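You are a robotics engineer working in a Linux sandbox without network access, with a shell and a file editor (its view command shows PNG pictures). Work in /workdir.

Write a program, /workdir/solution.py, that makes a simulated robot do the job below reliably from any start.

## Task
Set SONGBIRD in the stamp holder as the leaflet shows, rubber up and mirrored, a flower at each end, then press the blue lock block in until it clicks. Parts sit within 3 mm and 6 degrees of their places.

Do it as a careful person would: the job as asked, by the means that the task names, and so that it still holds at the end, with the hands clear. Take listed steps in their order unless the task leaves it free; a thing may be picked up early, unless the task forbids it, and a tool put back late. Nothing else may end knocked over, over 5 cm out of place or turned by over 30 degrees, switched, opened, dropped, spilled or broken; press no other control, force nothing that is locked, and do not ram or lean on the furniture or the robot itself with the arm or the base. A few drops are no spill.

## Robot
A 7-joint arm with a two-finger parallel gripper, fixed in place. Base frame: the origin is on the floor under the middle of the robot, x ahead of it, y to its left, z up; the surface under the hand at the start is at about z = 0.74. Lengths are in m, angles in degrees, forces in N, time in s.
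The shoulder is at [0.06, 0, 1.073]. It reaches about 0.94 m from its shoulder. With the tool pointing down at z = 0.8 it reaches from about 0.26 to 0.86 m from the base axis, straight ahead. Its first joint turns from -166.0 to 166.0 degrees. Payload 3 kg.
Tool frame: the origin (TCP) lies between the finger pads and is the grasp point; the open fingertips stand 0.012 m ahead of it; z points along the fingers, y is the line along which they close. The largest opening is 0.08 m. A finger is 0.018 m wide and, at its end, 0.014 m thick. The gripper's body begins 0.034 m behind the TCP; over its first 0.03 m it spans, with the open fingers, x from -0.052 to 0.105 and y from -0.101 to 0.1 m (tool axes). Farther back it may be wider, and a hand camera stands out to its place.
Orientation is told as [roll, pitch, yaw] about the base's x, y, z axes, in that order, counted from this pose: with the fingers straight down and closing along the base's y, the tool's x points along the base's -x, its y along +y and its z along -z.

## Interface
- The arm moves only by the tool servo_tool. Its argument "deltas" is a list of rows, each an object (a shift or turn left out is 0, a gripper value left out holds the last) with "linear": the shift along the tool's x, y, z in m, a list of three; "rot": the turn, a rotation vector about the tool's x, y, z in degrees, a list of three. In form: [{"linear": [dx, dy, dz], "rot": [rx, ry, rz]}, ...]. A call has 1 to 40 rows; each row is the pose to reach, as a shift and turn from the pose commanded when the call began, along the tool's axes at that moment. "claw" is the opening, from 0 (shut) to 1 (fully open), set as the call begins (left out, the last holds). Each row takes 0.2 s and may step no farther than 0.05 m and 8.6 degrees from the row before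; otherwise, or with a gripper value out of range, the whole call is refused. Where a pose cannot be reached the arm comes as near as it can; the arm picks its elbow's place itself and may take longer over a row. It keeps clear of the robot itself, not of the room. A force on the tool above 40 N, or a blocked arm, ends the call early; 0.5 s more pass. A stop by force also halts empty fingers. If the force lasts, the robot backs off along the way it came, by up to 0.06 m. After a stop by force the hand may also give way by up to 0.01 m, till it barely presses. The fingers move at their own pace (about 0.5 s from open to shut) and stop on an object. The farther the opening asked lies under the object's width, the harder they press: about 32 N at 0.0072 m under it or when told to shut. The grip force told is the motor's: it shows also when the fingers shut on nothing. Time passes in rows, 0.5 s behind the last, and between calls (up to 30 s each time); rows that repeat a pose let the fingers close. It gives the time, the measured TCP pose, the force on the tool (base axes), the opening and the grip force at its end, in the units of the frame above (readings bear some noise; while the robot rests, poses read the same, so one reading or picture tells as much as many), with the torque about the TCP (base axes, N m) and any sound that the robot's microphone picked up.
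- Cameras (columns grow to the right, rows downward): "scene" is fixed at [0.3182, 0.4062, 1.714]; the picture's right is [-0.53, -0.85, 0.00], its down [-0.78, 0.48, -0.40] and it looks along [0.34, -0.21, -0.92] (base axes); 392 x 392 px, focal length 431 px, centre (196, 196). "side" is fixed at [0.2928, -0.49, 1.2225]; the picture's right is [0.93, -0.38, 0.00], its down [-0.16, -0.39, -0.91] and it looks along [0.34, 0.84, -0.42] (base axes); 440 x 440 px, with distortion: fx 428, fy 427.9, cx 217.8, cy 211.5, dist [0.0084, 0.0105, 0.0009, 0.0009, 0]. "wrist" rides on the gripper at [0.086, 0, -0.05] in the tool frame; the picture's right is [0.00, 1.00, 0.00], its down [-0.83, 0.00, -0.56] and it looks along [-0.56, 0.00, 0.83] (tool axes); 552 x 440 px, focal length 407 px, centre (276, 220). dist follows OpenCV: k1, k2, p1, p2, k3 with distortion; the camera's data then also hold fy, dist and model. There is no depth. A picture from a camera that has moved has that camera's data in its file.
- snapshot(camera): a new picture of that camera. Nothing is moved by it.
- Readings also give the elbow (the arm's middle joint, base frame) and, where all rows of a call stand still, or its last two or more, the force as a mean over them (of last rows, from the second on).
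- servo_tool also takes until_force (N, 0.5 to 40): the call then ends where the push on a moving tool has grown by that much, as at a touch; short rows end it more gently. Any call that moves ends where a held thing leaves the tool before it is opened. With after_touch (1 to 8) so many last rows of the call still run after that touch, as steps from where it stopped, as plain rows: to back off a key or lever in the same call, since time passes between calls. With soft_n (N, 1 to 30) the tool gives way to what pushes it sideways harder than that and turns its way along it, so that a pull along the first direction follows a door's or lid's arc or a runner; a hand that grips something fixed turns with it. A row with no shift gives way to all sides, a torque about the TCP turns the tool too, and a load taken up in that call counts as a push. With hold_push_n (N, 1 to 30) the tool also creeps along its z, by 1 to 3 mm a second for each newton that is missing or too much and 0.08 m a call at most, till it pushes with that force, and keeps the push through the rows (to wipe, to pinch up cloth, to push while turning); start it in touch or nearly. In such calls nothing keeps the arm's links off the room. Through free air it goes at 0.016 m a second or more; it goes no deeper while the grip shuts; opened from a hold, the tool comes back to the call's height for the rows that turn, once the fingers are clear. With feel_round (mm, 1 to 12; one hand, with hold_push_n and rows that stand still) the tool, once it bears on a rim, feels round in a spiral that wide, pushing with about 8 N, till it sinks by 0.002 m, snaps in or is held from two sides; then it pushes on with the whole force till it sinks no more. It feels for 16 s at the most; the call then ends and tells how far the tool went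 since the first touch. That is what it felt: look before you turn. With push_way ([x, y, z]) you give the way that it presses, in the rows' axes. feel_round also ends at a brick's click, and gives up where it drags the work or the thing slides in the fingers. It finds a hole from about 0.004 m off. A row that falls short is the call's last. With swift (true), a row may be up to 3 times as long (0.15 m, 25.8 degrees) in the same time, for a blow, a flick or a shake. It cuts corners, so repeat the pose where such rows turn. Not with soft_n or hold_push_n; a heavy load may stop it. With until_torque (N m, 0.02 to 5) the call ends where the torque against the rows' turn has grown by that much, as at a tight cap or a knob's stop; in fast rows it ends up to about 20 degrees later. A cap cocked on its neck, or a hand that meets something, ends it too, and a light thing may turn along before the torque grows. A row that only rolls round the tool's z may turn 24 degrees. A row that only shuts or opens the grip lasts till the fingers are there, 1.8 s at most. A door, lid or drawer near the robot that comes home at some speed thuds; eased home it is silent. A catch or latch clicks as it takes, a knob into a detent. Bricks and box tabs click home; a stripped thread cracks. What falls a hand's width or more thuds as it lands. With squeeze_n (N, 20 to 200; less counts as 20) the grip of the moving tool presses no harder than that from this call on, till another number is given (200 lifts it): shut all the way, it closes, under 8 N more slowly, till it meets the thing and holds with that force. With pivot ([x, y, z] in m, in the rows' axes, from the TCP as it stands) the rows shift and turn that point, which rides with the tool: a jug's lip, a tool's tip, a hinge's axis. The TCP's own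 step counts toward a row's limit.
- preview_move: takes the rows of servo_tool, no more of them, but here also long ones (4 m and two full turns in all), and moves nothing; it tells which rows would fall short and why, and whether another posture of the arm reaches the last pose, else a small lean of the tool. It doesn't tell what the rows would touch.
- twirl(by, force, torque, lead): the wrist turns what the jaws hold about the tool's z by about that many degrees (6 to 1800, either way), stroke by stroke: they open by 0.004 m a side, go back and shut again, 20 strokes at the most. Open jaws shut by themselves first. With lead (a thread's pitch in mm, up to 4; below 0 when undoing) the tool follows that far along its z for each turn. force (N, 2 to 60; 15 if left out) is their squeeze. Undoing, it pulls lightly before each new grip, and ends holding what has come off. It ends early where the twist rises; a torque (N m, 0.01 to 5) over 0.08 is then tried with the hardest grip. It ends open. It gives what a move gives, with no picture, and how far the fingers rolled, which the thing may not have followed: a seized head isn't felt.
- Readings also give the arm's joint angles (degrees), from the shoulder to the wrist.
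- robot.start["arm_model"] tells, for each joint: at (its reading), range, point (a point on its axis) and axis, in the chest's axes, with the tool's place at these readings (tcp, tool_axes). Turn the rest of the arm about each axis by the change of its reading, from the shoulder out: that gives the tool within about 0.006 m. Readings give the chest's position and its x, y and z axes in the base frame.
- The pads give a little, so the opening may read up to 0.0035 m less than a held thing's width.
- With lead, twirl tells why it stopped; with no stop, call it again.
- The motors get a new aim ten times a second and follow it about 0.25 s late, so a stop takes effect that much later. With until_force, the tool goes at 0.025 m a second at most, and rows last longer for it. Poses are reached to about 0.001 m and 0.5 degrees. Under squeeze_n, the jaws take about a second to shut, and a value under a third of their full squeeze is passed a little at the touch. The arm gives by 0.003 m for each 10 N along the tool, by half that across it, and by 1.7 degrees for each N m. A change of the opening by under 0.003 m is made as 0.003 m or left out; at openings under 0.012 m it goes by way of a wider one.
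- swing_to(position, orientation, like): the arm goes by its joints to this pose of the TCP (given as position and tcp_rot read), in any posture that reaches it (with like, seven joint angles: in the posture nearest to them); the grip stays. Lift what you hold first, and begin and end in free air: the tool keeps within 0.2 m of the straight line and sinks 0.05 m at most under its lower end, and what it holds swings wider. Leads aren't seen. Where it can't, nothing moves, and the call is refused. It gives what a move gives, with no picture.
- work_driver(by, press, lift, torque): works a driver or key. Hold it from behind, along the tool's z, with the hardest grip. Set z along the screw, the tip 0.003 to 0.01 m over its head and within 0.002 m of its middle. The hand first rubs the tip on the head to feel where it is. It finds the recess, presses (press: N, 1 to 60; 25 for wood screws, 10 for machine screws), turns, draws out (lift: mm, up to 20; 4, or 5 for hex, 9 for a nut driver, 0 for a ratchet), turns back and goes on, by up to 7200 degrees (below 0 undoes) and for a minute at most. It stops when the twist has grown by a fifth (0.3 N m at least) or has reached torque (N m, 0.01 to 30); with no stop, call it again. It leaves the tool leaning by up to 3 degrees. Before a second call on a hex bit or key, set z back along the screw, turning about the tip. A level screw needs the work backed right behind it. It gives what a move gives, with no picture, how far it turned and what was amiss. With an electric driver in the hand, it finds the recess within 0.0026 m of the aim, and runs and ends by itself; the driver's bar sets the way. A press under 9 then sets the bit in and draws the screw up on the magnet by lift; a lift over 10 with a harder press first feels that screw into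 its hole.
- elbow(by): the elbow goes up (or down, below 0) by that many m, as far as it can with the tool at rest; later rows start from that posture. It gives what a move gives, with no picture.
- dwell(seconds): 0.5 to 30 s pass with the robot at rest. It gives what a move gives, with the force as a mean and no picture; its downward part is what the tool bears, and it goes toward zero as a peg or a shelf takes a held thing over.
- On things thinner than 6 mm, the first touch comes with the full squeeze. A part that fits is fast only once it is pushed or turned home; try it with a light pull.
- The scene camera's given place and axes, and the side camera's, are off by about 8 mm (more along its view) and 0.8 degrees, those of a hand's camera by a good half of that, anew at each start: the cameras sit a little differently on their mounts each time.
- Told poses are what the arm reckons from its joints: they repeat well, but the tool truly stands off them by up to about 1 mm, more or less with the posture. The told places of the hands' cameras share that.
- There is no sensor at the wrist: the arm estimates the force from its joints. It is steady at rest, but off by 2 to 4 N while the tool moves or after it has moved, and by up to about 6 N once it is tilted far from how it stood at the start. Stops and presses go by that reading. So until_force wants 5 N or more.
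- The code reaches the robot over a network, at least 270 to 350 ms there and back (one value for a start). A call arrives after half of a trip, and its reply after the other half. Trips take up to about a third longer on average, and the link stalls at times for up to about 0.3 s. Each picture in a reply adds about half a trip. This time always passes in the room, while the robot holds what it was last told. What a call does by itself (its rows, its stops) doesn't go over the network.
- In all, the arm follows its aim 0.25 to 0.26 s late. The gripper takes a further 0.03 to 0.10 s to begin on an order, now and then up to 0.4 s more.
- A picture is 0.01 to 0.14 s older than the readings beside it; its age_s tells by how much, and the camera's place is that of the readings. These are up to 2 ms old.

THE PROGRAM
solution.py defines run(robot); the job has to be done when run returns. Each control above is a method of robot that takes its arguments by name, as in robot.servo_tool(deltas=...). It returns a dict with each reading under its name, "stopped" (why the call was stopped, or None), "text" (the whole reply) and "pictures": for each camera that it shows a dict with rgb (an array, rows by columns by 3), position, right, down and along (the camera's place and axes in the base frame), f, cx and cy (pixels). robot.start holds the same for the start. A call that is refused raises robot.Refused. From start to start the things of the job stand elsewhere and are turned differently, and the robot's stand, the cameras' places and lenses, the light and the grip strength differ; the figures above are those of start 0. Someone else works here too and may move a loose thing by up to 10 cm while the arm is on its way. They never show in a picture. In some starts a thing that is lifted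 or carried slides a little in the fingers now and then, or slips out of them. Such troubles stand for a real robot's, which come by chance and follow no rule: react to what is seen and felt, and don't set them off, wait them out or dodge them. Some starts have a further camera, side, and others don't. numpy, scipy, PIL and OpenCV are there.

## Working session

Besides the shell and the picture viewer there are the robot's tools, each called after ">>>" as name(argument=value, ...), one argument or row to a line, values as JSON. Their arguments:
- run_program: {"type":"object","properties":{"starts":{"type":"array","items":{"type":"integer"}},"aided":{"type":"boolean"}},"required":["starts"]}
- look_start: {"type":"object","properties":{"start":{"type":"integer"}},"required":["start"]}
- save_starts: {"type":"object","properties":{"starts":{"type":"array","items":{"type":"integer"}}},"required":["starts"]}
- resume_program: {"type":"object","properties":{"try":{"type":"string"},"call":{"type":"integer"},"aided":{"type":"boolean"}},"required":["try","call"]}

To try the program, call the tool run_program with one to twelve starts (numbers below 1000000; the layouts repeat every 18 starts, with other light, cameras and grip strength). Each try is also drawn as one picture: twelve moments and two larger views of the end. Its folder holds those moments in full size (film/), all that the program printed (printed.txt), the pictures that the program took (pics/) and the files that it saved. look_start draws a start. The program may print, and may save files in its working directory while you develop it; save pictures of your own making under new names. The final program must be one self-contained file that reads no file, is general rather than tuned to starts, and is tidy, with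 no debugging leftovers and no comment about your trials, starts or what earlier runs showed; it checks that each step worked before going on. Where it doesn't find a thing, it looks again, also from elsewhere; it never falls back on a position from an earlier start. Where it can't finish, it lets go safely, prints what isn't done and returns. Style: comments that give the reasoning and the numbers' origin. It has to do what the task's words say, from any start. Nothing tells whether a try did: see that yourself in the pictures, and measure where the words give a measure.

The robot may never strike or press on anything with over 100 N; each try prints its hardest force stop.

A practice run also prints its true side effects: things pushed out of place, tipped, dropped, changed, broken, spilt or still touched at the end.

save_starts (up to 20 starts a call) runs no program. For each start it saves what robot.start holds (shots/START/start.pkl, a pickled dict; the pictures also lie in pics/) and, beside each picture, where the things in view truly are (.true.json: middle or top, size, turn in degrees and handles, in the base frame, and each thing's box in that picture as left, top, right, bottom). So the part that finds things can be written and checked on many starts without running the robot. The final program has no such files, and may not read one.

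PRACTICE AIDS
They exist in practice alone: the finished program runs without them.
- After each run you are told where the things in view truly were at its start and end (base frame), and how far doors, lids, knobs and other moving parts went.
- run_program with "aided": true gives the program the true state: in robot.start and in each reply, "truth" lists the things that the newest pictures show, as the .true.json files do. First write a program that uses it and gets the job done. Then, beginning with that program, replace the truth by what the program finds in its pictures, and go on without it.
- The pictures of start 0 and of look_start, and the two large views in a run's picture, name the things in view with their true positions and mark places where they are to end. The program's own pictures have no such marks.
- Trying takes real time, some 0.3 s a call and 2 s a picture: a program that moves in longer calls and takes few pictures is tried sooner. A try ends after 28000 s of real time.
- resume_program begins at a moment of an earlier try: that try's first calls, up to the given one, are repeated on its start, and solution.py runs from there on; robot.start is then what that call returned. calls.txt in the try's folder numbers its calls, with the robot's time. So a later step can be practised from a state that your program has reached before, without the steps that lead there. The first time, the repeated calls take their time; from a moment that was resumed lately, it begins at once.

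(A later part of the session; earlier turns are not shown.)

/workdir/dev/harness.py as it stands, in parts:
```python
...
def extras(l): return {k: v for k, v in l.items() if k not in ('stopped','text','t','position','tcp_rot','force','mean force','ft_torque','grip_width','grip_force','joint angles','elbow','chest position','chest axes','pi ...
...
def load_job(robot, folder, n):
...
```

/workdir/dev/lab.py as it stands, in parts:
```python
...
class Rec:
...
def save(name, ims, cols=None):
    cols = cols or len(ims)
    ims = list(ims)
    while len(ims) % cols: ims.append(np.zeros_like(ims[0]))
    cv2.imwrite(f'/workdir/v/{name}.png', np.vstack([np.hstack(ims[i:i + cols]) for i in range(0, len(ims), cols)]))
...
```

```bash
cd /workdir/dev; sed -n 361,700p p4.py
```

```text
        The fingers take it by its ends, with their tips 13 mm over its foot so that they stay 3 mm
        over the rim, and so far to the LOCK side that they don't overhang its neighbour. Gives the
        cost, the tool's pose, the opening and the block's pose, turned round if that is alike.
        """
        if pose.tilt > 12:
            return None
        least = max(0, FINGER_HALF + 0.8 * MM - block.shape.half[0])
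        yaw, choices = lean_and_yaw(self.arm.aim)[1], []
        for about, way, more in grid((0, 180) if block.kind in ('flower', 'lock') else [0], (0, 180), (0, 2, 4)):
            shift = least + more * MM
            grip = Pose([shift, 0, 13 * MM], turn('z', way) @ TOOL_DOWN)
            turned = pose @ Pose(R=turn('z', about))
            room = shift < block.shape.half[0] - MM and self.room_for(turned @ grip, 2 * HALF_LENGTH, block)
            if room and self.fits_in_row(grip.inv()):
                yaws = [yaw] + [lean_and_yaw(at @ grip)[1] for at in (turned, self.holder @ place_in_row(len(self.row)))]
                cost = np.sum(abs(np.diff(yaws))) / 200 + more - 2 * room[1] / MM
                choices.append((cost, turned @ grip, room[0], turned))
        return min(choices, key=lambda choice: choice[0], default=None)

    def any_grip(self, block):
        """The best grip by which the block can be lifted at all, or None: by either pair of faces,
        off its middle, or leaning out to gain reach. Gives what setting_grip gives."""
        yaw, choices = lean_and_yaw(self.arm.aim)[1], []
        for way, lean, shift in grid((0, 90, 180, 270), (0, -10, 10, -20, 20, -30, 30, -40, 40), (0, -3, 3, -6, 6)):
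            width, depth = 2 * block.shape.half[[0, 1] if way % 180 else [1, 0]]
            if abs(shift * MM) > depth / 2 - 2 * MM:
                continue
            # The lowest corner of the fingertips stays 9 mm over the mat, and so over its rails.
            height = 9 * MM + FINGER_TIP * np.cos(lean * DEG) + FINGER_HALF * abs(np.sin(lean * DEG)) - HALF_HEIGHT
            tool = block.pose @ Pose(R=turn('z', way)) @ Pose([shift * MM, 0, height], turn('y', lean) @ TOOL_DOWN)
            room = self.room_for(tool, width, block)
            if room:
                cost = (abs(lean_and_yaw(tool)[1] - yaw) / 200 + abs(lean) / 8 + abs(shift) / 3 - 2 * room[1] / MM
                        + max(0, stretch(tool) - 0.69) / (5 * MM))
                choices.append((cost, tool, room[0], block.pose))
        return min(choices, key=lambda choice: choice[0], default=None)

    def pick(self, block, choose_grip):
        """Looks at the block from over its grip until the grip holds good, then lifts it."""
        for _ in range(4):
            grip = choose_grip()
            if not grip:
                raise Trouble(f'found no grip on {block.kind}')
            self.travel(self.above(grip[1]).shifted(15 * MM * UP), claw=grip[2] / FULL_OPENING)
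            if block not in self.scan(self.look()):
                block.seen_from = np.inf
                if block not in self.loose or block not in self.scan(self.look_at(block.pose.p, 0.2)):
                    self.loose = [other for other in self.loose if other is not block]
                    raise Trouble(f'{block.kind} is not where it was')
            grip = choose_grip()
            if grip and grip[1].at_height(0).near(self.arm.pose.at_height(0), 8 * MM, 10):
                break
        else:
            raise Trouble(f'could not line up over {block.kind}')
        _, tool, opening, block.pose = grip
        log('pick', block.kind, fmt(tool), 'opening', opening)  # DEV
        self.follow([tool.at_height(block.box.corners()[:, 2].max() + 24 * MM)], claw=opening / FULL_OPENING)
        stopped = self.follow([tool], 5 * MM, until_force=8)
        if stopped:
            raise Trouble(f'the fingers met something beside {block.kind}: {stopped}')
        self.arm.grip(0)
        in_hand = self.arm.pose.inv() @ block.pose
        self.gripped = in_hand.shifted([0, -in_hand.p[1], 0])
        self.held = Block(block.kind, self.gripped, block.sure)
        self.loose.remove(block)
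        # The pads give, so the opening reads up to 3.5 mm under the width.
        if not -4 * MM < self.arm.opening - self.width_held() < 1.5 * MM:
            self.held = None
            self.arm.grip(opening)
            raise Trouble(f'the fingers did not close on {block.kind}')
        self.follow([self.above(self.arm.aim)], 0.02)
        self.look()

    def release(self):
        """Opens by 3.5 mm a side, which is clear of the block and of its neighbours, and rises."""
        self.arm.grip(self.width_held() + 7 * MM)
        self.held = None
        self.follow([self.above(self.arm.aim)], 0.02)

    def free_places(self):
        """Spots on the mat with room for the fingers on all sides, the nearest to the hand first."""
        spots = self.mat(grid(np.arange(-0.12, 0.07, 0.02), np.arange(-0.38, 0.39, 0.02), [0]))
        boxes = [block.box for block in self.loose] + self.holder_boxes()
        room = np.min([box.distance(spots + 15 * MM * UP) for box in boxes], 0)
        far = np.maximum(norm((spots - SHOULDER)[:, :2]) - 0.68, 0)
        cost = norm(spots - self.arm.aim.p) + 0.5 * norm(spots - self.holder.p) + 5 * far
        return [spots[i] for i in np.argsort(cost) if room[i] > 45 * MM]

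    def put_down(self, to_set=True):
        """Stands the held block on a free spot, turned so that it can go into the row from there."""
        held, yaw = self.held, lean_and_yaw(self.arm.aim)[1]
        for spot in self.free_places()[:40]:
            choices = []
            for way in range(0, 360, 20):
                pose = Pose(spot + HALF_HEIGHT * UP, turn('z', way))
                tool = pose @ held.pose.inv()
                grip = self.setting_grip(held, pose) if to_set else [0]
                if grip and self.room_for(tool, self.width_held(), None):
                    choices.append((grip[0] + abs(lean_and_yaw(tool)[1] - yaw) / 100, pose))
            if choices:
                break
        else:
            raise Trouble(f'found no free place for {held.kind}')
        pose = min(choices, key=lambda choice: choice[0])[1]
        log('put down', held.kind, fmt(pose))  # DEV
        self.travel(self.above(pose @ held.pose.inv()))
        self.scan(self.look())
        tool = pose @ held.pose.inv()
        if least_gap(self.hand_boxes(tool, self.width_held() + 7 * MM) + self.held_boxes(tool.shifted(3 * MM * UP)),
                     self.obstacles()) < 0:
            raise Trouble(f'the place for {held.kind} is not free')
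        self.follow([tool.shifted(30 * MM * UP)])
        self.lower(tool)
        block = Block(held.kind, pose, held.sure)
        self.loose.append(block)
        self.release()
        return block

    # ---------------------------------------------------------------- setting

    def tool_for(self, along, up):
        """The tool's pose that holds the part so far along the row and over its place."""
        return self.holder @ place_in_row(len(self.row)).shifted([along, 0, up]) @ self.held.pose.inv()

    def sight(self):
        """Measures the held part and the rim in one picture, so that the arm's own error drops out.
        Gives the part's offset from its place, or None if the rim is not where it was."""
        view = self.look()
        # So short a piece of the rim says little about the holder's tilt, which is therefore kept.
        if not self.track_holder([view], (8, 4, 2, 1.5), (1.5, 1.5, 1.5, 0.05, 0.05, 0.5)):
            return None
        offset = (self.holder.inv() @ view.tool @ self.held.pose).p - place_in_row(len(self.row)).p
        log('offset', offset / MM)  # DEV
        return offset

    def insert(self):
        """Lowers the held part into the trough a little way off its neighbour and slides it up to it."""
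        index, kind = len(self.row), self.held.kind
        # From over the trough's middle neither end is in the picture, so first look from near the
        # end on the camera's side.
        side = np.sign(self.tool_for(0, 0).R[:, 0] @ self.holder.R[:, 0])
        self.travel(self.above(self.tool_for(side * max(0, 0.06 - side * place_in_row(index).p[0]), 0)))
        if self.sight() is None:
            raise Trouble('the holder is not where it was')
        ahead = max(0, self.row[-1].pose.p[0] - place_in_row(index - 1).p[0]) if self.row else 0
        gap = 0 if kind == 'lock' else ahead + self.overhang(self.held.pose) + 2 * MM
        over = TROUGH_DEPTH + 20 * MM       # 4 mm over the neighbours' rubber
        self.follow([self.above(self.tool_for(gap, 0)), self.tool_for(gap, over)])
        for _ in range(3):
            if self.sight() is None:
                raise Trouble('the holder has moved')
            if not self.fits_in_row(self.held.pose):
                raise Trouble(f'{kind} has slid in the fingers')
            self.follow([self.tool_for(gap, over)])
            if self.thread_lock() if kind == 'lock' else self.seat_block(gap):
                self.row.append(Block(kind, place_in_row(index), True))
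                return self.release()
            self.follow([self.arm.aim.shifted(15 * MM * UP), self.tool_for(gap, over)], 0.01)
        raise Trouble(f'{kind} did not go in')

    def seat_block(self, gap):
        """Gives whether the block went down into the trough; if so, it has been slid to its place."""
        self.lower(self.tool_for(gap, 0.6 * MM))
        offset = self.sight()
        if offset is None or offset[2] > 3 * MM:
            return False
        self.follow([self.tool_for(self.overhang(self.held.pose), 0.6 * MM)], MM)
        return True

    def thread_lock(self):
        """Gives whether the hole in the lock's foot went over the pin, whose top is 9 mm over the
        trough's floor. The hole's chamfer takes up about 1 mm; the trough guides the lock across,
        so only the places along it need to be tried."""
        self.arm.clicked = False
        for along in (0, -1, 1, -2, 2):
            self.follow([self.tool_for(along * MM, 12 * MM)], 3 * MM, until_force=8)
            self.follow([self.tool_for(along * MM, 2.5 * MM)], 0.8 * MM, until_force=11)
            offset = self.sight()
            if offset is None or offset[2] < 5.5 * MM:
                return offset is not None
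            self.follow([self.arm.aim.shifted(4 * MM * UP)], 2 * MM)
        return False

    def press_lock(self):
        """Presses on the lock with the shut fingertips, harder and harder till it clicks."""
        tools = [self.holder @ place_in_row(len(ROW) - 1) @ Pose((HALF_HEIGHT + FINGER_TIP) * UP, turn('z', way) @ TOOL_DOWN)
                 for way in (0, 180)]
        tool = min(tools, key=lambda t: (not reachable(t), abs(lean_and_yaw(t)[1] - lean_and_yaw(self.arm.aim)[1])))
        on_holder = self.holder.inv() @ tool
        self.travel(self.above(tool), claw=0)
        if not self.track_holder([self.look()], (8, 4, 2, 1.5), (1.5, 1.5, 1.5, 0.05, 0.05, 0.5)):
            raise Trouble('the holder has moved')
        self.follow([self.holder @ on_holder.shifted(7 * MM * UP)], 0.01)
        self.follow([self.holder @ on_holder.shifted(-4 * MM * UP)], MM, until_force=6)
        for force in (15, 22, 30):      # push fits take up to about 25 N
            self.arm.push(force)
            if self.arm.clicked:
                break
        else:
            self.follow([self.arm.aim.shifted(self.arm.aim.R[:, 2] * 5 * MM)], 0.5 * MM, until_force=8)
        self.follow([self.holder @ on_holder.shifted(12 * MM * UP)], 3 * MM)
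        if not self.arm.clicked:
            raise Trouble('the lock did not click')

    def firmness(self, holder):
        """By what margin the holder bears a push on its pin without tipping over the mat's edge. It
        does where its middle and pin are over the mat, where it is all off the mat, and where it
        leans from the edge, about square to it, with its LOCK end on the table."""
        middle, pin = self.past_edge(holder([[0, 0, 0], [PIN_X, 0, 0]]))
        return max(min(middle, pin), -self.past_edge(holder(rectangle(*BASE_HIGH[:2]))).max(),
                   -middle if middle - pin > 0.9 * PIN_X else -1)

    def firm_place(self):
        """The nearest free place where the holder is firm, or None. It is lifted level to the first
        pose given and rests at the second. It stays within 45 mm and 25 degrees of where it lay."""
        home, now, choices = self.holder_home, self.holder, []
        blocks = [block.box for block in self.loose] + [Box(self.mat, *rail) for rail in RAILS]
        for x, y, yaw in grid(range(-45, 46, 5), (0, -20, 20), range(-25, 26, 5)):
            level = Pose(home.p + self.mat.R @ [x * MM, y * MM, 0], turn('z', home.yaw + yaw))
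            level = level.at_height(self.mat.p[2] - BASE_LOW[2])
            firmness = self.firmness(level)
            if np.hypot(x, y) > 45 or firmness < 8 * MM:
                continue
            step = now.step_to(level, np.eye(3))
            room = least_gap([Box(now.nudged(k * step, np.eye(3)), BASE_LOW, BASE_HIGH) for k in (0.5, 1)], blocks)
            leans = self.past_edge(level.p) < 0
            if room > 6 * MM:
                # Margin counts most, then room for the fingers beside the blocks; leaning comes last.
                cost = (-10 * min(firmness, 20 * MM) - min(room, 25 * MM) + 0.2 * norm(step[:3]) + 0.02 * norm(step[3:])
                        + leans * (0.2 + self.past_edge(level([PIN_X, 0, 0])) - self.past_edge(level.p) + PIN_X))
                choices.append((cost, level))
        if not choices:
            return None
        level = min(choices, key=lambda choice: choice[0])[1]
        if self.past_edge(level.p) > 0:
            return level, level
        edge = self.mat @ Pose([-MAT_HALF[0], 0, 0])
        lean = np.arcsin(MAT_THICKNESS / self.past_edge(level(rectangle(*BASE_HIGH[:2]))).min())
        return level, edge @ Pose(R=turn('y', lean / DEG)) @ edge.inv() @ level

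    def steady_holder(self):
        """Shifts a holder that would tip under the press, by the rim's long walls at its middle."""
        log('firmness', self.firmness(self.holder) / MM, self.past_edge(self.holder([[0, 0, 0], [PIN_X, 0, 0]])) / MM)  # DEV
        places = self.firmness(self.holder) < 5 * MM and self.firm_place()
        if not places:
            return
        level, rest = places
        log('shift holder', fmt(self.holder), fmt(rest))  # DEV
        # The fingertips stay 2 mm over the base.
        grips = [Pose((BASE_HIGH[2] + 2 * MM + FINGER_TIP) * UP, turn('z', way) @ TOOL_DOWN) for way in (0, 180)]
        grip = min(grips, key=lambda g: (not (reachable(self.holder @ g) and reachable(rest @ g)),
                                         abs(lean_and_yaw(self.holder @ g)[1] - lean_and_yaw(self.arm.aim)[1])))
        width = 2 * RIM_HALF[1]
        self.travel(self.above(self.holder @ grip).shifted(30 * MM * UP), claw=(width + 10 * MM) / FULL_OPENING)
        if not self.track_holder([self.look()], (8, 4, 2, 1.5), (1.5, 1.5, 1.5, 0.05, 0.05, 0.5)):
            raise Trouble('the holder has moved')
        self.follow([self.holder @ grip.shifted(25 * MM * UP)])
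        if self.follow([self.holder @ grip], 5 * MM, until_force=8):
            raise Trouble('the fingers met something beside the holder')
        self.arm.grip(0)
        if -4 * MM < self.arm.opening - width < 1.5 * MM:
            lift = 4 * MM * UP
            start = Pose(self.holder.p, turn('z', self.holder.yaw)).at_height(level.p[2])
            self.follow([(pose @ grip).shifted(lift) for pose in (start, level, rest)], 3 * MM)
            self.follow([(rest @ grip).shifted(-MM * UP)], 0.8 * MM, until_force=6)
            self.holder = self.arm.pose @ grip.inv()
        self.arm.grip(width + 10 * MM)
        self.follow([self.above(self.arm.aim)], 0.02)
        self.check_row()
        log('firmness', self.firmness(self.holder) / MM)  # DEV

    def set_next(self):
        """Fetches the next part of the row and sets it."""
        kind = ROW[len(self.row)]
        if not any(block.kind == kind for block in self.loose):
            self.survey()
        blocks = [block for block in self.loose if block.kind == kind]
        if not blocks:
            raise Trouble(f'found no {kind}')
        block = min(blocks, key=lambda b: (not self.setting_grip(b, b.pose), norm(b.pose.p - self.arm.aim.p)))
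        self.find_foot(block)
        if not (block.sure and self.setting_grip(block, block.pose)):
            self.pick(block, lambda: self.any_grip(block))
            block = self.put_down()
            self.find_foot(block)
        self.pick(block, lambda: self.setting_grip(block, block.pose))
        self.insert()

    def recover(self):
        """Gets the hand into free air and looks anew. A block that is still held goes into the row
        if it can, else back on the mat."""
        if not self.held and self.arm.opening > 5 * MM and self.arm.reading['grip_force'] > 5:
            self.arm.grip(self.arm.opening + 8 * MM)
        self.follow([self.above(self.arm.aim)], 0.02)
        if not self.arm.calibrated:
            return
        self.check_row()
        if self.held and self.held.kind == ROW[len(self.row)] and self.held.sure and self.fits_in_row(self.held.pose):
            self.insert()
            self.check_row()
        elif self.held:
            self.put_down(False)

    def work(self):
        """Gives whether the job is done and checked."""
        troubled = False
        for _ in range(20):
            try:
                if troubled:
                    self.recover()
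                if not self.arm.calibrated:
                    self.locate_mat()
                    self.survey(self.calibrate())
                while len(self.row) < len(ROW):
                    log('=====', ROW[len(self.row)])  # DEV
                    count = len(self.row)
                    self.steady_holder()
                    self.set_next()
                    self.check_row()
                    if len(self.row) <= count:
                        raise Trouble(f'{ROW[len(self.row)]} is not in its place')
                self.press_lock()
                self.check_row()
                if len(self.row) == len(ROW):
                    return True
            except Trouble as trouble:
                print(trouble)
                log('TROUBLE', trouble)  # DEV
                troubled = True
                if 'found no' in str(trouble): return  # DEV


def run(robot):
    print(Job(robot).work())
```

```bash
cd /workdir/dev; for f in harness.py lab.py rep.py show.py build.sh x4.py; do echo "#### $f"; cat $f; done; ls; ls /workdir/runs | tail -30
```

```text
#### harness.py


# ---- development harness
import pickle, time, traceback
np.set_printoptions(precision=2, suppress=True, linewidth=220)
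_LOG = open('log.txt', 'w'); _VIEWS = []; _TRUTH = {}; _CALLS = []
def log(*a): print(*a, file=_LOG, flush=True)
def fmt(p): return None if p is None else f'[{p.p[0]*1e3:.1f} {p.p[1]*1e3:.1f} {p.p[2]*1e3:.1f} y{p.yaw:.1f} t{p.tilt:.1f}]'
def extras(l): return {k: v for k, v in l.items() if k not in ('stopped','text','t','position','tcp_rot','force','mean force','ft_torque','grip_width','grip_force','joint angles','elbow','chest position','chest axes','pictures','truth',"joints allow a turn about the tool's z of")} or ''
_STATES = {}; _JOBS = []
def _pp(p): return None if p is None else (p.p, p.R)
def keep(view, arm):
    j = _JOBS[0]; bl = lambda b: (b.kind, _pp(b.pose), b.sure)
    _STATES[len(_CALLS)] = dict(mat=_pp(j.mat), holder=_pp(j.holder), row=[bl(b) for b in j.row], loose=[bl(b) for b in j.loose], held=j.held and bl(j.held), home=_pp(j.holder_home), gripped=_pp(j.gripped), mount=_pp(arm.mount), seat=_pp(arm.seat))
    return f'#{len(_CALLS)}'
_init = Job.__init__
def _init2(s, r): _JOBS.append(s); _init(s, r)
Job.__init__ = _init2
def miss(b):
    T = [t for t in _TRUTH.get('now', []) if 'block' in t['name'] and (b.kind.lower() in t['name'].split())]
    if not T: return fmt(b.pose)
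    t = min(T, key=lambda t: norm(np.array(t['centre']) - b.pose.p)); d = (b.pose.p + [0, 0, .001] - t['centre']) * 1e3
    return f"({d[0]:.1f},{d[1]:.1f},{d[2]:.1f},{wrap(b.pose.yaw - t['yaw']):.0f})"
class _Proxy:
    def __init__(s, r): s._r = r; s.start = r.start; s.Refused = r.Refused
    def __getattr__(s, n):
        f = getattr(s._r, n)
        def g(**k):
            out = f(**k); _CALLS.append((n, k, out))
            if out.get('truth'): _TRUTH['now'] = out['truth']
            return out
        return g
_run = run
def run(robot):
    t = time.process_time()
    try: _run(_Proxy(robot))
    except Exception: log(traceback.format_exc()); print(traceback.format_exc()[-600:])
    log('cpu', time.process_time() - t)
    pickle.dump((robot.start, _CALLS), open('calls.pkl', 'wb'))
    pickle.dump(_STATES, open('states.pkl', 'wb'))
def load_job(robot, folder, n):
    st = pickle.load(open(f'/workdir/runs/{folder}/states.pkl', 'rb'))[n]
    P = lambda p: p and Pose(*p); B = lambda b: b and Block(b[0], P(b[1]), b[2])
    r = robot.dwell(seconds=0.5); r['pictures'] = robot.snapshot(camera='wrist')['pictures']; robot.start = r
    j = Job(robot)
    j.mat, j.holder, j.row, j.loose, j.held = P(st['mat']), P(st['holder']), [B(b) for b in st['row']], [B(b) for b in st['loose']], B(st['held'])
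    j.arm.mount, j.arm.calibrated, j.holder_home = P(st['mount']), True, P(st.get('home', st['holder']))
    j.gripped = P(st.get('gripped')) or (j.held and j.held.pose)
    return j
def _tz(word='lock b'):
    return [(t['centre'], t['yaw'], t.get('tilt'), t.get('foot_top_z')) for t in _TRUTH.get('now', []) if word in t['name']]
#### lab.py
"""offline helpers"""
import pickle, glob, re, sys
src = ''.join(open(f'/workdir/dev/p{i}.py').read() for i in (1, 2, 3, 4))
exec(src)
np.set_printoptions(precision=2, suppress=True, linewidth=220)
def log(*a): print(*a)
def fmt(p): return None if p is None else f'[{p.p[0]*1e3:.1f} {p.p[1]*1e3:.1f} {p.p[2]*1e3:.1f} y{p.yaw:.1f} t{p.tilt:.1f}]'
def miss(b): return fmt(b.pose)
U = np.repeat([MM, DEG], 3)
class Rec:
    def __init__(s, run, start='*'):
        s.dir = glob.glob(f'/workdir/runs/{int(run):03d}_start{start}')[0]
        try: s.states = pickle.load(open(s.dir + '/states.pkl', 'rb'))
        except OSError: pass
        s.start, s.calls = pickle.load(open(s.dir + '/calls.pkl', 'rb'))
        s.log = open(s.dir + '/log.txt').read().split('\n')
        m = [l for l in s.log if l.startswith('calibrate')][-1]
        s.mount = Pose().nudged(np.array(re.findall(r'\[([^\]]*)\]', m)[1].split(), float) * U, np.eye(3))
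        steps = []; first = None
        for n, k, r in s.calls:
            if n == 'snapshot' and k['camera'] == 'wrist':
                seat = s.pose(r).inv() @ View(r['pictures']['wrist']).told
                first = first or seat; steps.append(first.step_to(seat, np.eye(3)))
                if len(steps) > 20: break
        s.seat = first.nudged(np.median(steps, 0), np.eye(3))
    def pose(s, r):
        if 'position' not in r:
            i = [id(c[2]) for c in s.calls].index(id(r))
            while 'position' not in s.calls[i][2]: i -= 1
            r = s.calls[i][2]
        s.opening = r['grip_width']
        return Pose(r['position'], turn('xyz', r['tcp_rot']) @ TOOL_DOWN)
    def view(s, n):
        r = s.calls[n - 1][2]; s.pose(r)
        v = View(r['pictures']['wrist']); v.tool, v.cam = v.told @ s.seat.inv(), v.told @ s.mount
        for box in finger_boxes(v.tool, s.opening): v.cover(box.corners(), 4)
        return v
def job_at(r, n):
    """The job's state as it was just after look n."""
    st = r.states[n]; P = lambda p: p and Pose(*p); B = lambda b: b and Block(b[0], P(b[1]), b[2])
    j = Job.__new__(Job); j.arm = Arm.__new__(Arm)
    j.mat, j.holder, j.row, j.loose, j.held = P(st['mat']), P(st['holder']), [B(b) for b in st['row']], [B(b) for b in st['loose']], B(st['held'])
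    j.gripped = P(st.get('gripped')) or (j.held and j.held.pose); j.holder_home = P(st.get('home'))
    v = r.view(n); j.arm.mount, j.arm.seat, j.arm.calibrated, j.arm.opening, j.arm.aim, j.arm.pose = P(st['mount']), P(st['seat']), True, r.opening, v.tool, v.tool
    return j, v
def draw(view, items, crop=None, k=4):
    """items: (edges_of, pose, colour)"""
    im = np.ascontiguousarray(view.rgb[..., ::-1].astype(np.uint8))
    im[view.open == 0] = im[view.open == 0] * 0.75
    im = cv2.resize(im, None, fx=k, fy=k, interpolation=cv2.INTER_CUBIC)
    for edges_of, pose, colour in items:
        for name, pts, outw, ways in edges_of(view, pose):
            if len(pts):
                for u, v in view.project(pose(pts)): cv2.circle(im, (int((u + .5) * k), int((v + .5) * k)), 2, colour, -1)
    return im if crop is None else im[crop[1]*k:crop[3]*k, crop[0]*k:crop[2]*k]
def save(name, ims, cols=None):
    cols = cols or len(ims)
    ims = list(ims)
    while len(ims) % cols: ims.append(np.zeros_like(ims[0]))
    cv2.imwrite(f'/workdir/v/{name}.png', np.vstack([np.hstack(ims[i:i + cols]) for i in range(0, len(ims), cols)]))
def held_looks(r):
    return [(int(r.log[i - k].split('#')[1])) for i, l in enumerate(r.log) if l.startswith('held') for k in (1, 2) if 'look #' in r.log[i - k] and (k == 1 or 'searched' in r.log[i - 1])]
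def truth_of(r, n, kind, near):
    T = [t for t in r.calls[n - 1][2].get('truth', []) if 'block' in t['name'] and kind.lower() in t['name'].split()]
    return min(T, key=lambda t: norm(np.array(t['centre']) - near), default=None)
def bare(r, n):
    j, v = job_at(r, n); v.open = np.pad(np.ones(np.array(v.rgb.shape[:2]) - 6, np.uint8), 3); return j, v
#### rep.py
import sys, glob, re
for d in sorted(glob.glob(f'/workdir/runs/{int(sys.argv[1]):03d}_start*'), key=lambda d: int(d.split('start')[1])):
    try: L = open(d + '/log.txt').read().split('\n')
    except OSError: print(d, 'no log'); continue
    look = 0; ev = []
    for l in L:
        if l.startswith('   look'): look = int(l.split('#')[1])
        if l.startswith('TROUBLE'): ev.append(f'#{look} {l[8:60]}')
        if l.startswith('shift'): ev.append('shift')
        if l.startswith('gone'): ev.append(f'#{look} gone {l.split()[1]}')
        if l.startswith('ROW BAD'): ev.append(f'#{look} {l}')
        if l.startswith('   searched'):
            v = [float(x) for x in re.findall(r'\[([^\]]*)\]', l)[0].split()]
            if max(map(abs, v)) > 1.8: ev.append(f'#{look} slid {v[0]:.0f},{v[2]:.0f},{v[4]:.0f}')
        if 'heard' in l: ev.append(f"#{look} " + re.findall(r"'heard': '([^']*)'", l)[0] + (' ' + l.split()[1] if l.startswith('   push') else ''))
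        if 'Error' in l: ev.append(l[:100])
    print(d.split('/')[-1], L[-2][:9], '|', '; '.join(ev)[:900])
#### show.py
import sys, pickle, cv2, numpy as np
run, out = sys.argv[1], sys.argv[2]
import glob
run, _, st = run.partition(':')
d = glob.glob(f'/workdir/runs/{int(run):03d}_start{st or "*"}')[0]
start, calls = pickle.load(open(d + '/calls.pkl', 'rb'))
ims = []
for n in sys.argv[3:]:
    pics = calls[int(n) - 1][2]['pictures']
    im = list(pics.values())[0]['rgb'][..., ::-1].copy()
    im = cv2.resize(im, (552, 440)) if im.shape[1] != 552 else im
    cv2.putText(im, n, (5, 20), 0, 0.6, (0, 255, 255), 2); ims.append(im)
cols = 2 if len(ims) in (2, 4) else min(3, len(ims))
while len(ims) % cols: ims.append(np.zeros_like(ims[0]))
sheet = np.vstack([np.hstack(ims[i:i + cols]) for i in range(0, len(ims), cols)])
if len(ims) <= 2: sheet = cv2.resize(sheet, None, fx=1.6, fy=1.6, interpolation=cv2.INTER_CUBIC)
cv2.imwrite(f'/workdir/v/{out}.png', sheet)
#### build.sh
#!/bin/bash
cd /workdir/dev
if [ "$1" = final ]; then cat p1.py p2.py p3.py p4.py | grep -v '# DEV$' > ../solution.py; else cat p1.py p2.py p3.py p4.py harness.py $2 > ../solution.py; fi
python3 -m py_compile ../solution.py && rm -rf ../__pycache__
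#### x4.py
def _run(robot):
    j = load_job(robot, '015_start17', 178)
    print(j.arm.reading['joint angles'], j.arm.reading['elbow'], j.arm.reading['position'])
    for by in (0.3, 0.3):
        r = robot.elbow(by=by); print(r['joint angles'], r['elbow'], r['position'], r['tcp_rot'], r['t'], r['stopped'], extras(r))
    print(robot.preview_move(deltas=[{'linear': [0, 0, -0.05]}, {'linear': [0.9, 0, 0]}]))
    print(robot.preview_move(deltas=[{'linear': [0, 0, -0.05]}]))
base0.py
build.sh
core.py
exp.py
geo.py
glyphs.txt
harness.py
items.pkl
lab.py
leaf.pkl
meas1.pkl
meas1.py
meas2.py
meas3.py
meas4.pkl
meas4.py
meas5.py
meas6.py
meas7.py
p1.py
p2.py
p3.py
p4.py
p4_old.py
rep.py
show.py
t1.py
t10.py
t11.py
t12.py
t2.py
t3.py
t4.py
t5.py
t6.py
t7.py
t8.py
t9.py
truths.pkl
x1.py
x2.py
x3.py
x4.py
004_start10
004_start15
004_start16
005_start17
005_start9
006_start17
007_start0
007_start17
008_start0
009_start5
010_start0
011_start0
011_start5
012_start5
013_start0
014_start0
014_start4
014_start5
015_start17
015_start19
015_start20
015_start21
015_start22
015_start24
015_start25
015_start26
015_start27
015_start28
015_start29
015_start30
```

```bash
cd /workdir/dev; cat > x4.py <<'EOF'
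def _run(robot):
    j = load_job(robot, '015_start17', 142)
    print(j.arm.reading['joint angles'], j.arm.reading['elbow'], j.arm.reading['position'])
    for by in (0.3, 0.3):
        r = robot.elbow(by=by); print(r['joint angles'], r['elbow'], r['position'], r['tcp_rot'], r['t'], r['stopped'], extras(r))
    print(robot.preview_move(deltas=[{'linear': [0, 0, -0.05]}, {'linear': [0.9, 0, 0]}]))
    print(robot.preview_move(deltas=[{'linear': [0, 0, -0.05]}]))
    print(robot.start.keys())
EOF
./build.sh dev x4.py; grep -n "look #\|move" /workdir/runs/015_start17/log.txt | awk '/#125/,/#180/' | cut -c1-230 | sed -e 's/err \[[^]]*\]//' -e 's/F \[[^]]*\]//' | head -70; python3 -c "
import pickle; s=pickle.load(open('/workdir/shots/0/start.pkl','rb')); print(s['arm_model'])"
```

```text
{'at': [53.6, 0.07, 0.38, 128.44, 0.03, 51.44, 54.08], 'range': [[-164.0, 164.0], [-99.0, 99.0], [-164.0, 164.0], [6.0, 174.0], [-164.0, 164.0], [-33.0, 179.0], [-209.0, 119.0]], 'point': [[0.06, 0.0, 0.0], [0.06, 0.0, 0.0], [0.0602, 0.0003, 0.316], [0.1087, 0.067, 0.3159], [0.3156, 0.3516, 0.1414], [0.3156, 0.3516, 0.1414], [0.3674, 0.4229, 0.0345]], 'axis': [[0.0, 0.0, 1.0], [-0.8049, 0.5934, 0.0], [0.0007, 0.001, 1.0], [-0.8088, 0.588, 0.0], [0.4601, 0.633, -0.6226], [-0.8087, 0.5882, 0.0004], [0.0003, 0.001, -1.0]], 'slides': [False, False, False, False, False, False, False], 'tcp': [0.3675, 0.423, -0.0655], 'tool_axes': [[-1.0, 0.0019, -0.0003], [0.0019, 1.0, 0.001], [0.0003, 0.001, -1.0]]}
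```

>>> resume_program(
  try="015_start17",
  call=142,
  aided=true,
)

```text
start 17: the program ran to its end; ended at 237 s after 6 calls; force stops 0; side effects: stamp b is still touched; picture: runs/016_start17/film.png
truly, at the start (base frame, m): brass stamp holder middle [0.557, 0.097, 0.763], turned 106.0 degrees; flower block middle [0.619, 0.397, 0.762], turned 164.0 degrees; letter d block middle [0.691, 0.222, 0.762], turned 78.0 degrees; letter r block middle [0.622, -0.125, 0.762], turned 1.0 degrees; letter i block middle [0.723, 0.39, 0.762], turned -87.0 degrees; letter b block middle [0.808, 0.001, 0.762], turned 81.0 degrees; letter g block middle [0.8, -0.16, 0.762], turned -82.0 degrees; letter n block middle [0.632, 0.24, 0.762], turned 1.0 degrees; letter o block middle [0.671, -0.022, 0.762], turned 5.0 degrees; letter s block middle [0.693, 0.329, 0.762], turned -151.0 degrees; flower block middle [0.622, -0.18, 0.762], turned -139.0 degrees; blue lock block middle [0.735, -0.285, 0.761], turned 35.0 degrees
truly, at the end (base frame, m): brass stamp holder middle [0.557, 0.097, 0.763], turned 106.0 degrees; flower block middle [0.619, 0.397, 0.762], turned 164.0 degrees; letter d block middle [0.577, 0.03, 0.78], turned 107.0 degrees; letter r block middle [0.572, 0.047, 0.78], turned 106.0 degrees; letter i block middle [0.567, 0.061, 0.78], turned 106.0 degrees; letter b block middle [0.563, 0.076, 0.78], turned 106.0 degrees; letter g block middle [0.8, -0.16, 0.762], turned -82.0 degrees; letter n block middle [0.632, 0.24, 0.762], turned 1.0 degrees; letter o block middle [0.671, -0.022, 0.762], turned 5.0 degrees; letter s block middle [0.693, 0.329, 0.762], turned -150.0 degrees; flower block middle [0.581, 0.014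, 0.78], turned -74.0 degrees; blue lock block middle [0.735, -0.285, 0.761], turned 35.0 degrees; word stamp project board middle [0.673, 0.12, 0.747], turned -90.0 degrees; letter e block middle [0.723, -0.09, 0.762], turned -89.0 degrees; letter a block middle [0.643, 0.345, 0.762], turned -90.0 degrees; word stamp leaflet middle [0.948, 0.143, 0.873], turned -91.0 degrees
e': [0.224, 0.068, 0.028], 'yaw': 106.0, 'tilt': 0, 'foot_top_z': [0.749, 0.777]}, {'name': 'flower block', 'centre': [0.619, 0.397, 0.762], 'size': [0.015, 0.026, 0.026], 'yaw': 164.0, 'tilt': 0, 'foot_top_z': [0.749, 0.775]}, {'name': 'letter d block', 'centre': [0.577, 0.03, 0.78], 'size': [0.017, 0.026, 0.026], 'yaw': 107.0, 'tilt': 0, 'foot_top_z': [0.767, 0.793]}, {'name': 'letter r block', 'centre': [0.572, 0.047, 0.78], 'size': [0.018, 0.026, 0.026], 'yaw': 106.0, 'tilt': 0, 'foot_top_z': [0.767, 0.793]}, {'name': 'letter i block', 'centre': [0.567, 0.061, 0.78], 'size': [0.011, 0.026, 0.026], 'yaw': 106.0, 'tilt': 0, 'foot_top_z': [0.767, 0.793]}, {'name': 'letter b block', 'centre': [0.563, 0.076, 0.78], 'size': [0.017, 0.026, 0.026], 'yaw': 106.0, 'tilt': 0, 'foot_top_z': [0.767, 0.793]}, {'name': 'letter g block', 'centre': [0.8, -0.16, 0.762], 'size': [0.018, 0.026, 0.026], 'yaw': -82.0, 'tilt': 0, 'foot_top_z': [0.749, 0.775]}, {'name': 'letter n block', 'centre': [0.632, 0.24, 0.762], 'size': [0.017, 0.026, 0.026], 'yaw': 1.0, 'tilt': 0, 'foot_top_z': [0.749, 0.775]}, {'name': 'letter o block', 'centre': [0.671, -0.022, 0.762], 'size': [0.019, 0.026, 0.026], 'yaw': 5.0, 'tilt': 0, 'foot_top_z': [0.749, 0.775]}, {'name': 'letter s block', 'centre': [0.693, 0.329, 0.762], 'size': [0.017, 0.026, 0.026], 'yaw': -150.0, 'tilt': 0, 'foot_top_z': [0.749, 0.775]}, {'name': 'flower block', 'centre':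 [0.581, 0.014, 0.78], 'size': [0.015, 0.026, 0.026], 'yaw': -74.0, 'tilt': 0, 'foot_top_z': [0.767, 0.793]}, {'name': 'blue lock block', 'centre': [0.735, -0.285, 0.761], 'size': [0.022, 0.026, 0.024], 'yaw': 35.0, 'tilt': 0, 'foot_top_z': [0.749, 0.773]}, {'name': 'word stamp project board', 'centre': [0.673, 0.12, 0.747], 'size': [0.84, 0.31, 0.015], 'yaw': -90.0, 'tilt': 0, 'foot_top_z': [0.74, 0.755]}, {'name': 'letter e block', 'centre': [0.723, -0.09, 0.762], 'size': [0.016, 0.026, 0.026], 'yaw': -89.0, 'tilt': 0, 'foot_top_z': [0.749, 0.775]}, {'name': 'letter a block', 'centre': [0.643, 0.345, 0.762], 'size': [0.018, 0.026, 0.026], 'yaw': -90.0, 'tilt': 0, 'foot_top_z': [0.749, 0.775]}, {'name': 'word stamp leaflet', 'centre': [0.948, 0.143, 0.873], 'size': [0.42, 0.193, 0.265], 'yaw': -91.0, 'tilt': 0, 'foot_top_z': [0.74, 1.005]}], 'pictures': {}}
dict_keys(['stopped', 'text', 't', 'position', 'tcp_rot', 'force', 'mean force', 'ft_torque', 'grip_width', 'grip_force', 'joint angles', 'elbow', 'chest position', 'chest axes', 'truth', 'pictures'])
```

```bash
cd /workdir/dev; cut -c1-900 /workdir/runs/016_start17/printed.txt; grep "look #\|move" /workdir/runs/015_start17/log.txt | awk '/#12[0-9]/,/#18[0-9]/' | sed -e 's/err \[[^]]*\]//' -e 's/F \[[^]]*\]//' | cut -c1-170 | head -70
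```

```text
[-51.9, 44.8, 56.0, 129.2, -62.6, 41.3, -56.5] [0.2721, -0.159, 1.2649] [0.5632, 0.0772, 0.7925]
[-19.8, 27.3, 25.1, 133.1, -28.1, 24.6, -77.8] [0.271, -0.0391, 1.319] [0.5631, 0.0777, 0.7925] [0.2, 0.1, 106.6] 235.0 None {'out of reach, approached as far as the arm can': 'row 1'}
[-6.3, 25.0, 13.1, 134.0, -14.8, 22.4, -87.2] [0.2668, -0.0039, 1.325] [0.563, 0.0769, 0.7924] [0.2, 0.1, 106.6] 236.4 None {'out of reach, approached as far as the arm can': 'row 1'}
{'stopped': None, 'text': 'would fall short: row 2 (row 2: the arm is stretched; short by 0.342 m and 0.0 degrees; no clear posture reaches the last pose from here)', 'would fall short': 'row 2 (row 2: the arm is stretched; short by 0.342 m and 0.0 degrees; no clear posture reaches the last pose from here)', 'truth': [{'name': 'brass stamp holder', 'centre': [0.557, 0.097, 0.763], 'size': [0.224, 0.068, 0.028], 'yaw': 106.0, 'tilt': 0, 'foot_top_z': [0.749, 0.777]}, {'name': 'flower block', 'centre': [0.619, 0.397, 0.762], 'size': [0.015, 0.026, 0.026], 'yaw': 164.0, 'tilt': 0, 'foot_top_z': [0.749, 0.775]}, {'name': 'letter d block', 'centre': [0.577, 0.03, 0.78], 'size': [0.017, 0.026, 0.026], 'yaw': 107.0, 'tilt': 0, 'foot_top_z': [0.767, 0.793]}, {'name': 'letter r block', 'centre': [0.572, 0.047, 0.78], 'size': [0.018, 0.026, 0.026], 'yaw': 106.0, 'tilt': 0, 'foot_top_z': [0.767, 0.
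{'stopped': None, 'text': 'every row is in reach', 'every row is in reach': '', 'truth': [{'name': 'brass stamp holder', 'centre': [0.557, 0.097, 0.763], 'size': [0.224, 0.068, 0.028], 'yaw': 106.0, 'tilt': 0, 'foot_top_z': [0.749, 0.777]}, {'name': 'flower block', 'centre': [0.619, 0.397, 0.762], 'size': [0.015, 0.026, 0.026], 'yaw': 164.0, 'tilt': 0, 'foot_top_z': [0.749, 0.775]}, {'name': 'letter d block', 'centre': [0.577, 0.03, 0.78], 'size': [0.017, 0.026, 0.026], 'yaw': 107.0, 'tilt': 0, 'foot_top_z': [0.767, 0.793]}, {'name': 'letter r block', 'centre': [0.572, 0.047, 0.78], 'size': [0.018, 0.026, 0.026], 'yaw': 106.0, 'tilt': 0, 'foot_top_z': [0.767, 0.793]}, {'name': 'letter i block', 'centre': [0.567, 0.061, 0.78], 'size': [0.011, 0.026, 0.026], 'yaw': 106.0, 'tilt': 0, 'foot_top_z': [0.767, 0.793]}, {'name': 'letter b block', 'centre': [0.563, 0.076, 0.78], 'size': [0.017, 0.
dict_keys(['stopped', 'text', 't', 'position', 'tcp_rot', 'force', 'mean force', 'ft_torque', 'grip_width', 'grip_force', 'joint angles', 'elbow', 'chest position', 'chest axes', 'truth', 'pictures'])
   look #120
   move [730.8 18.4 823.3 y-169.9 t179.9]   t 200.3  w 0.0165 J [-33  50  41  96 -40  50  15]  
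   look #122
   move [730.8 18.5 799.8 y-169.9 t179.9]   t 202.1  w 0.0165 J [-32  52  39  95 -42  48  15]  
   move [730.8 18.5 773.8 y-169.9 t179.9] {'until_force': 8}  t 204.9  w 0.0165 J [-30  54  37  94 -43  46  16]  
   move [730.8 18.5 769.8 y-169.9 t179.9] {'until_force': 8}  t 206.9  w 0.0165 J [-30  55  37  94 -43  46  16]  
   move [730.9 18.4 769.9 y-169.9 t179.9] {'claw': 0.30177305931751375}  t 208.1  w 0.0245 J [-30  55  37  94 -43  46  16]  
   move [731.0 18.4 814.4 y-169.9 t180.0]   t 209.7  w 0.0245 J [-33  51  40  96 -41  49  15]  
   move [730.7 19.7 829.4 y-80.0 t180.0] {'claw': 0.42500000000000004}  t 213.1  w 0.0346 J [-42  57  53  95 -53  57 -69]  
   look #129
   move [731.3 19.6 798.9 y-79.9 t180.0] {'claw': 0.42500000000000004}  t 214.8  w 0.0346 J [-40  59  51  94 -55  55 -69]  
   move [731.3 19.6 774.2 y-79.9 t180.0] {'until_force': 8}  t 216.8  w 0.0346 J [-39  61  49  93 -56  53 -68]  
   move [731.1 19.6 774.3 y-80.0 t180.0] {'claw': 0.0}  t 218.2  w 0.0253 J [-39  61  49  93 -56  53 -68]  
   move [731.0 19.5 827.8 y-80.0 t180.0]   t 219.8  w 0.0253 J [-42  57  53  95 -53  57 -69]  
   look #134
   move [573.5 40.2 827.7 y-73.6 t179.8]   t 222.4  w 0.0253 J [-60  42  61 130 -58  44 -64]  
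   look #136
   move [562.9 76.9 821.9 y-73.6 t179.7]   t 224.4  w 0.0253 J [-55  42  60 130 -58  43 -59]  
   look #138
   move [563.1 77.0 821.9 y-73.5 t179.7]   t 226.1  w 0.0253 J [-55  42  60 131 -58  43 -59]  
   move [563.0 77.0 796.5 y-73.5 t179.7] {'until_force': 8}  t 228.9  w 0.0253 J [-52  44  56 129 -61  41 -57]  
   move [563.0 77.0 792.5 y-73.5 t179.7] {'until_force': 8}  t 231.1  w 0.0253 J [-52  45  56 129 -63  41 -56]  
   look #142
   move [563.4 75.3 792.4 y-73.5 t179.7]   t 233.0  w 0.0253 J [-52  45  56 129 -63  41 -57]  
   move [563.4 75.3 792.4 y-73.5 t179.7] {'claw': 0.4132410424194959}  t 234.2  w 0.0333 J [-52  45  56 129 -63  41 -57]  
   move [563.4 75.3 814.2 y-73.4 t179.8]   t 235.6  w 0.0333 J [-54  42  59 130 -59  42 -58]  
   move [467.8 135.7 971.0 y-73.4 t150.0]   t 237.8  w 0.0333 J [-82  19 113 142 -52  67 -43]  
   look #147
   move [602.0 175.6 970.6 y-73.4 t150.0]   t 240.2  w 0.0333 J [-97 -26 118 119  -9  52 -78]  
   look #149
   move [799.9 -159.9 829.0 y-171.6 t180.0] {'claw': np.float64(0.32875)}  t 245.3  w 0.0262 J [-162  -69  128   67   53   67  -41]  
   look #151
   move [799.9 -160.3 798.9 y-171.6 t180.0] {'claw': np.float64(0.32875)}  t 247.1  w 0.0262 J [-161  -74  126   65   57   67  -42]  
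   move [799.9 -160.3 770.2 y-171.6 t180.0] {'until_force': 8}  t 249.2  w 0.0262 J [-162  -76  127   64   58   65  -42]  
   move [799.8 -160.5 770.2 y-171.7 t180.0] {'claw': 0.0}  t 250.6  w 0.0177 J [-162  -76  127   64   58   65  -42]  
   move [799.7 -160.6 823.3 y-171.7 t179.9]   t 252.2  w 0.0177 J [-160  -71  125   66   57   68  -43]  
   look #156
   move [710.5 -161.0 823.5 y129.8 t179.9]   t 255.6  w 0.0177 J [-145  -66  117   94   65   64    3]  
   look #158
   move [710.5 -161.1 800.5 y129.7 t179.9]   t 257.3  w 0.0177 J [-145  -68  118   94   67   62    2]  
   move [710.5 -161.1 774.5 y129.7 t179.9] {'until_force': 8}  t 260.1  w 0.0177 J [-146  -70  120   92   69   61    2]  
   move [710.5 -161.1 770.5 y129.7 t179.9] {'until_force': 8}  t 262.3  w 0.0177 J [-147  -70  120   92   69   60    2]  
   move [710.6 -161.1 770.7 y129.7 t179.8] {'claw': 0.31856138845944043}  t 263.5  w 0.0256 J [-147  -70  120   92   69   60    2]  
   move [710.6 -161.1 814.1 y129.7 t179.8]   t 265.1  w 0.0256 J [-145  -67  117   94   66   63    3]  
   move [710.4 -162.0 829.0 y-140.0 t180.0] {'claw': 0.42500000000000004}  t 268.5  w 0.0336 J [-149  -58  125   95   56   58  -84]  
   look #165
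   move [710.2 -162.2 798.9 y-139.6 t180.0] {'claw': 0.42500000000000004}  t 270.1  w 0.0336 J [-150  -61  127   94   58   56  -85]  
   move [710.2 -162.2 774.2 y-139.6 t180.0] {'until_force': 8}  t 272.1  w 0.0336 J [-152  -63  129   93   58   54  -85]  
   move [710.1 -162.1 774.3 y-139.6 t180.0] {'claw': 0.0}  t 273.5  w 0.0253 J [-152  -63  129   93   58   54  -85]  
   move [710.1 -161.9 827.4 y-139.6 t180.0]   t 275.1  w 0.0253 J [-149  -58  125   95   55   58  -84]  
   look #170
   move [539.3 154.9 827.1 y106.6 t179.8]   t 279.7  w 0.0253 J [-89 -54 110 130  70  54  47]  
   look #172
   move [558.0 94.4 821.6 y106.6 t179.7]   t 281.8  w 0.0253 J [-98 -55 111 129  70  54  39]  
   look #174
   move [557.8 94.3 821.6 y106.8 t179.7]   t 283.6  w 0.0253 J [-98 -54 111 129  70  54  39]  
   move [557.6 94.3 796.2 y106.8 t179.7] {'until_force': 8}  t 286.4  w 0.0253 J [-100  -56  114  129   74   52   38]  
   move [557.6 94.3 792.2 y106.8 t179.7] {'until_force': 8}  t 288.6  w 0.0253 J [-100  -56  115  129   74   52   38]  
   look #178
   move [558.6 92.0 792.6 y106.8 t179.8]   t 290.7  w 0.0253 J [-100  -57  115  128   74   52   38]  
   move [558.7 91.9 792.5 y106.8 t179.7] {'claw': 0.41369593709898517}  t 292.1  w 0.0333 J [-100  -57  115  128   74   52   38]  
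   move [558.8 91.8 814.3 y106.8 t179.7]   t 293.4  w 0.0333 J [-98 -55 112 129  71  54  39]  
   move [512.5 17.8 971.4 y106.8 t150.0]   t 295.7  w 0.0333 J [-99 -31  86 133  56  82  30]  
   look #183
```

```bash
cd /workdir/dev; for s in 17 19 20 21 22 26 27 28 30; do grep -B7 "slipped" /workdir/runs/015_start$s/log.txt | sed -e 's/err \[[^]]*\]//' -e 's/F \[[^]]*\]//' -e 's/J \[[^]]*\]//' | cut -c1-150 | grep -v "^scan\|^held\|look #" | sed "s/^/$s /"; done; python3 rep.py 15
```

```text
17    move [616.6 397.5 798.9 y165.3 t180.0] {'claw': 0.42500000000000004}  t 433.3  w 0.0333   
17    move [616.6 397.5 774.2 y165.3 t180.0] {'until_force': 8}  t 435.3  w 0.0333   
17    move [616.7 397.6 774.2 y165.3 t180.0] {'claw': 0.0}  t 436.7  w 0.0253   
17    move [616.8 397.7 827.5 y165.4 t179.9]   t 438.3  w 0.0253   
17    move [537.7 159.8 827.5 y106.9 t179.8]   t 441.2  w 0.0  stopped in row 9: the held thing left the tool; the commanded pose is now the measured one
17 TROUBLE flower slipped out of the fingers
19    move [654.5 328.5 798.8 y-160.0 t180.0] {'claw': 0.42500000000000004}  t 233.9  w 0.0333   
19    move [654.5 328.5 774.1 y-160.0 t180.0] {'until_force': 8}  t 236.0  w 0.0333   
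19    move [654.4 328.6 774.1 y-160.1 t179.9] {'claw': 0.0}  t 237.5  w 0.0253   
19    move [654.4 328.6 826.8 y-160.1 t179.9]   t 239.1  w 0.0253   
19    move [675.9 160.0 826.8 y-4.9 t179.6]   t 242.3  w 0.0  stopped in row 9: the held thing left the tool; the commanded pose is now the measured one 
19 TROUBLE I slipped out of the fingers
20 put down I [399.6 581.2 760.4 y-140.0 t0.0]
20    move [398.9 581.5 826.5 y40.0 t150.2]   t 185.6  w 0.0253   
20    move [399.0 581.4 803.0 y39.9 t150.3]   t 187.7  w 0.0  stopped in row 2: the held thing left the tool; the commanded pose is now the measured one 
20 TROUBLE I slipped out of the fingers
20 --
20    move [458.3 558.9 798.3 y155.5 t180.0] {'claw': 0.42500000000000004}  t 331.8  w 0.033   
20    move [458.3 558.9 773.6 y155.5 t180.0] {'until_force': 8}  t 333.9  w 0.033   
20    move [458.1 558.9 773.6 y155.4 t180.0] {'claw': 0.0}  t 335.5  w 0.025   
20    move [458.0 558.8 827.2 y155.4 t179.9]   t 337.1  w 0.025   
20    move [509.3 365.2 826.9 y-39.2 t179.4]   t 340.4  w 0.0  stopped in row 9: the held thing left the tool; the commanded pose is now the measured one
20 TROUBLE N slipped out of the fingers
30    move [641.5 314.1 798.8 y-20.1 t180.0] {'claw': 0.42500000000000004}  t 334.2  w 0.0338   
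30    move [641.5 314.1 774.1 y-20.1 t180.0] {'until_force': 8}  t 336.2  w 0.0338   
30    move [641.5 314.1 774.1 y-20.1 t180.0] {'claw': 0.0}  t 337.6  w 0.025   
30    move [641.5 314.2 827.5 y-20.1 t180.0]   t 339.3  w 0.025   
30    move [514.4 86.7 828.7 y-93.0 t175.7]   t 341.4  w 0.0  stopped in row 4: the held thing left the tool; the commanded pose is now the measured one 
30 TROUBLE N slipped out of the fingers
30 --
30 pick S [683.5 273.2 774.1 y119.7 t180.0] opening 0.034
30    move [683.5 273.2 798.8 y119.7 t180.0] {'claw': 0.42500000000000004}  t 489.7  w 0.0338   
30    move [683.5 273.2 774.1 y119.7 t180.0] {'until_force': 8}  t 491.7  w 0.0338   
30    move [683.5 273.2 774.2 y119.7 t180.0] {'claw': 0.0}  t 493.1  w 0.025   
30    move [683.6 273.1 827.3 y119.7 t179.9]   t 494.6  w 0.0  stopped in row 4: the held thing left the tool; the commanded pose is now the measured one
30 TROUBLE S slipped out of the fingers
015_start17 cpu 18.29 | #211 gone O; #211 O is not where it was; #216 a move was stopped: the arm fell short; #276 flower slipped out of the fingers; #300 a move was stopped: the arm fell short; #325 a move was stopped: the arm fell short; #332 a move was stopped: the arm fell short; #357 a move was stopped: the arm fell short; #364 a move was stopped: the arm fell short; #371 a move was stopped: the arm fell short; #426 found no flower
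015_start19 cpu 10.35 | shift; #139 I slipped out of the fingers; #193 found no I
015_start20 cpu 16.74 | #100 I slipped out of the fingers; #189 N slipped out of the fingers; #326 snap 30
015_start21 cpu 18.27 | #15 the views of the holder do not agree; #265 the fingers did not close on flower; #341 snap 30
015_start22 cpu 16.30 | shift; #337 snap 15
015_start24 cpu 7.767 | #115 found no grip on I
015_start25 cpu 9.731 | #151 found no grip on G
015_start26 cpu 14.59 | shift; #300 snap 30
015_start27 cpu 17.55 | #127 B is not where it was; #333 snap 22
015_start28 cpu 15.35 | shift; #311 snap 22
015_start29 cpu 7.726 | #57 gone D; #57 D is not where it was; #116 found no grip on I
015_start30 cpu 18.12 | #40 slid -0,3,-0; #55 D is not where it was; #197 slid 0,3,0; #209 N slipped out of the fingers; #266 slid -0,3,-0; #293 S slipped out of the fingers; #371 slid -0,-3,0; #379 snap 15
```

```bash
cd /workdir/dev; grep -A14 "slipped" /workdir/runs/015_start17/log.txt | grep "look #" | head -4;  grep -A24 "slipped" /workdir/runs/015_start19/log.txt | grep "look #" | head -4; python3 - <<'EOF'
from lab import *
ims=[]
for s in (17,19,20,21,22,24,25,26,27,28,29,30):
    r=Rec(15,s); n=sorted(r.states)[0]
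    ims.append(cv2.resize(r.calls[n-1][2]['pictures']['wrist']['rgb'][...,::-1],None,fx=.7,fy=.7,interpolation=cv2.INTER_AREA))
save('a',ims,4)
EOF
```

```text
   look #280
   look #282
   look #143
   look #145
   look #147
   look #149
```

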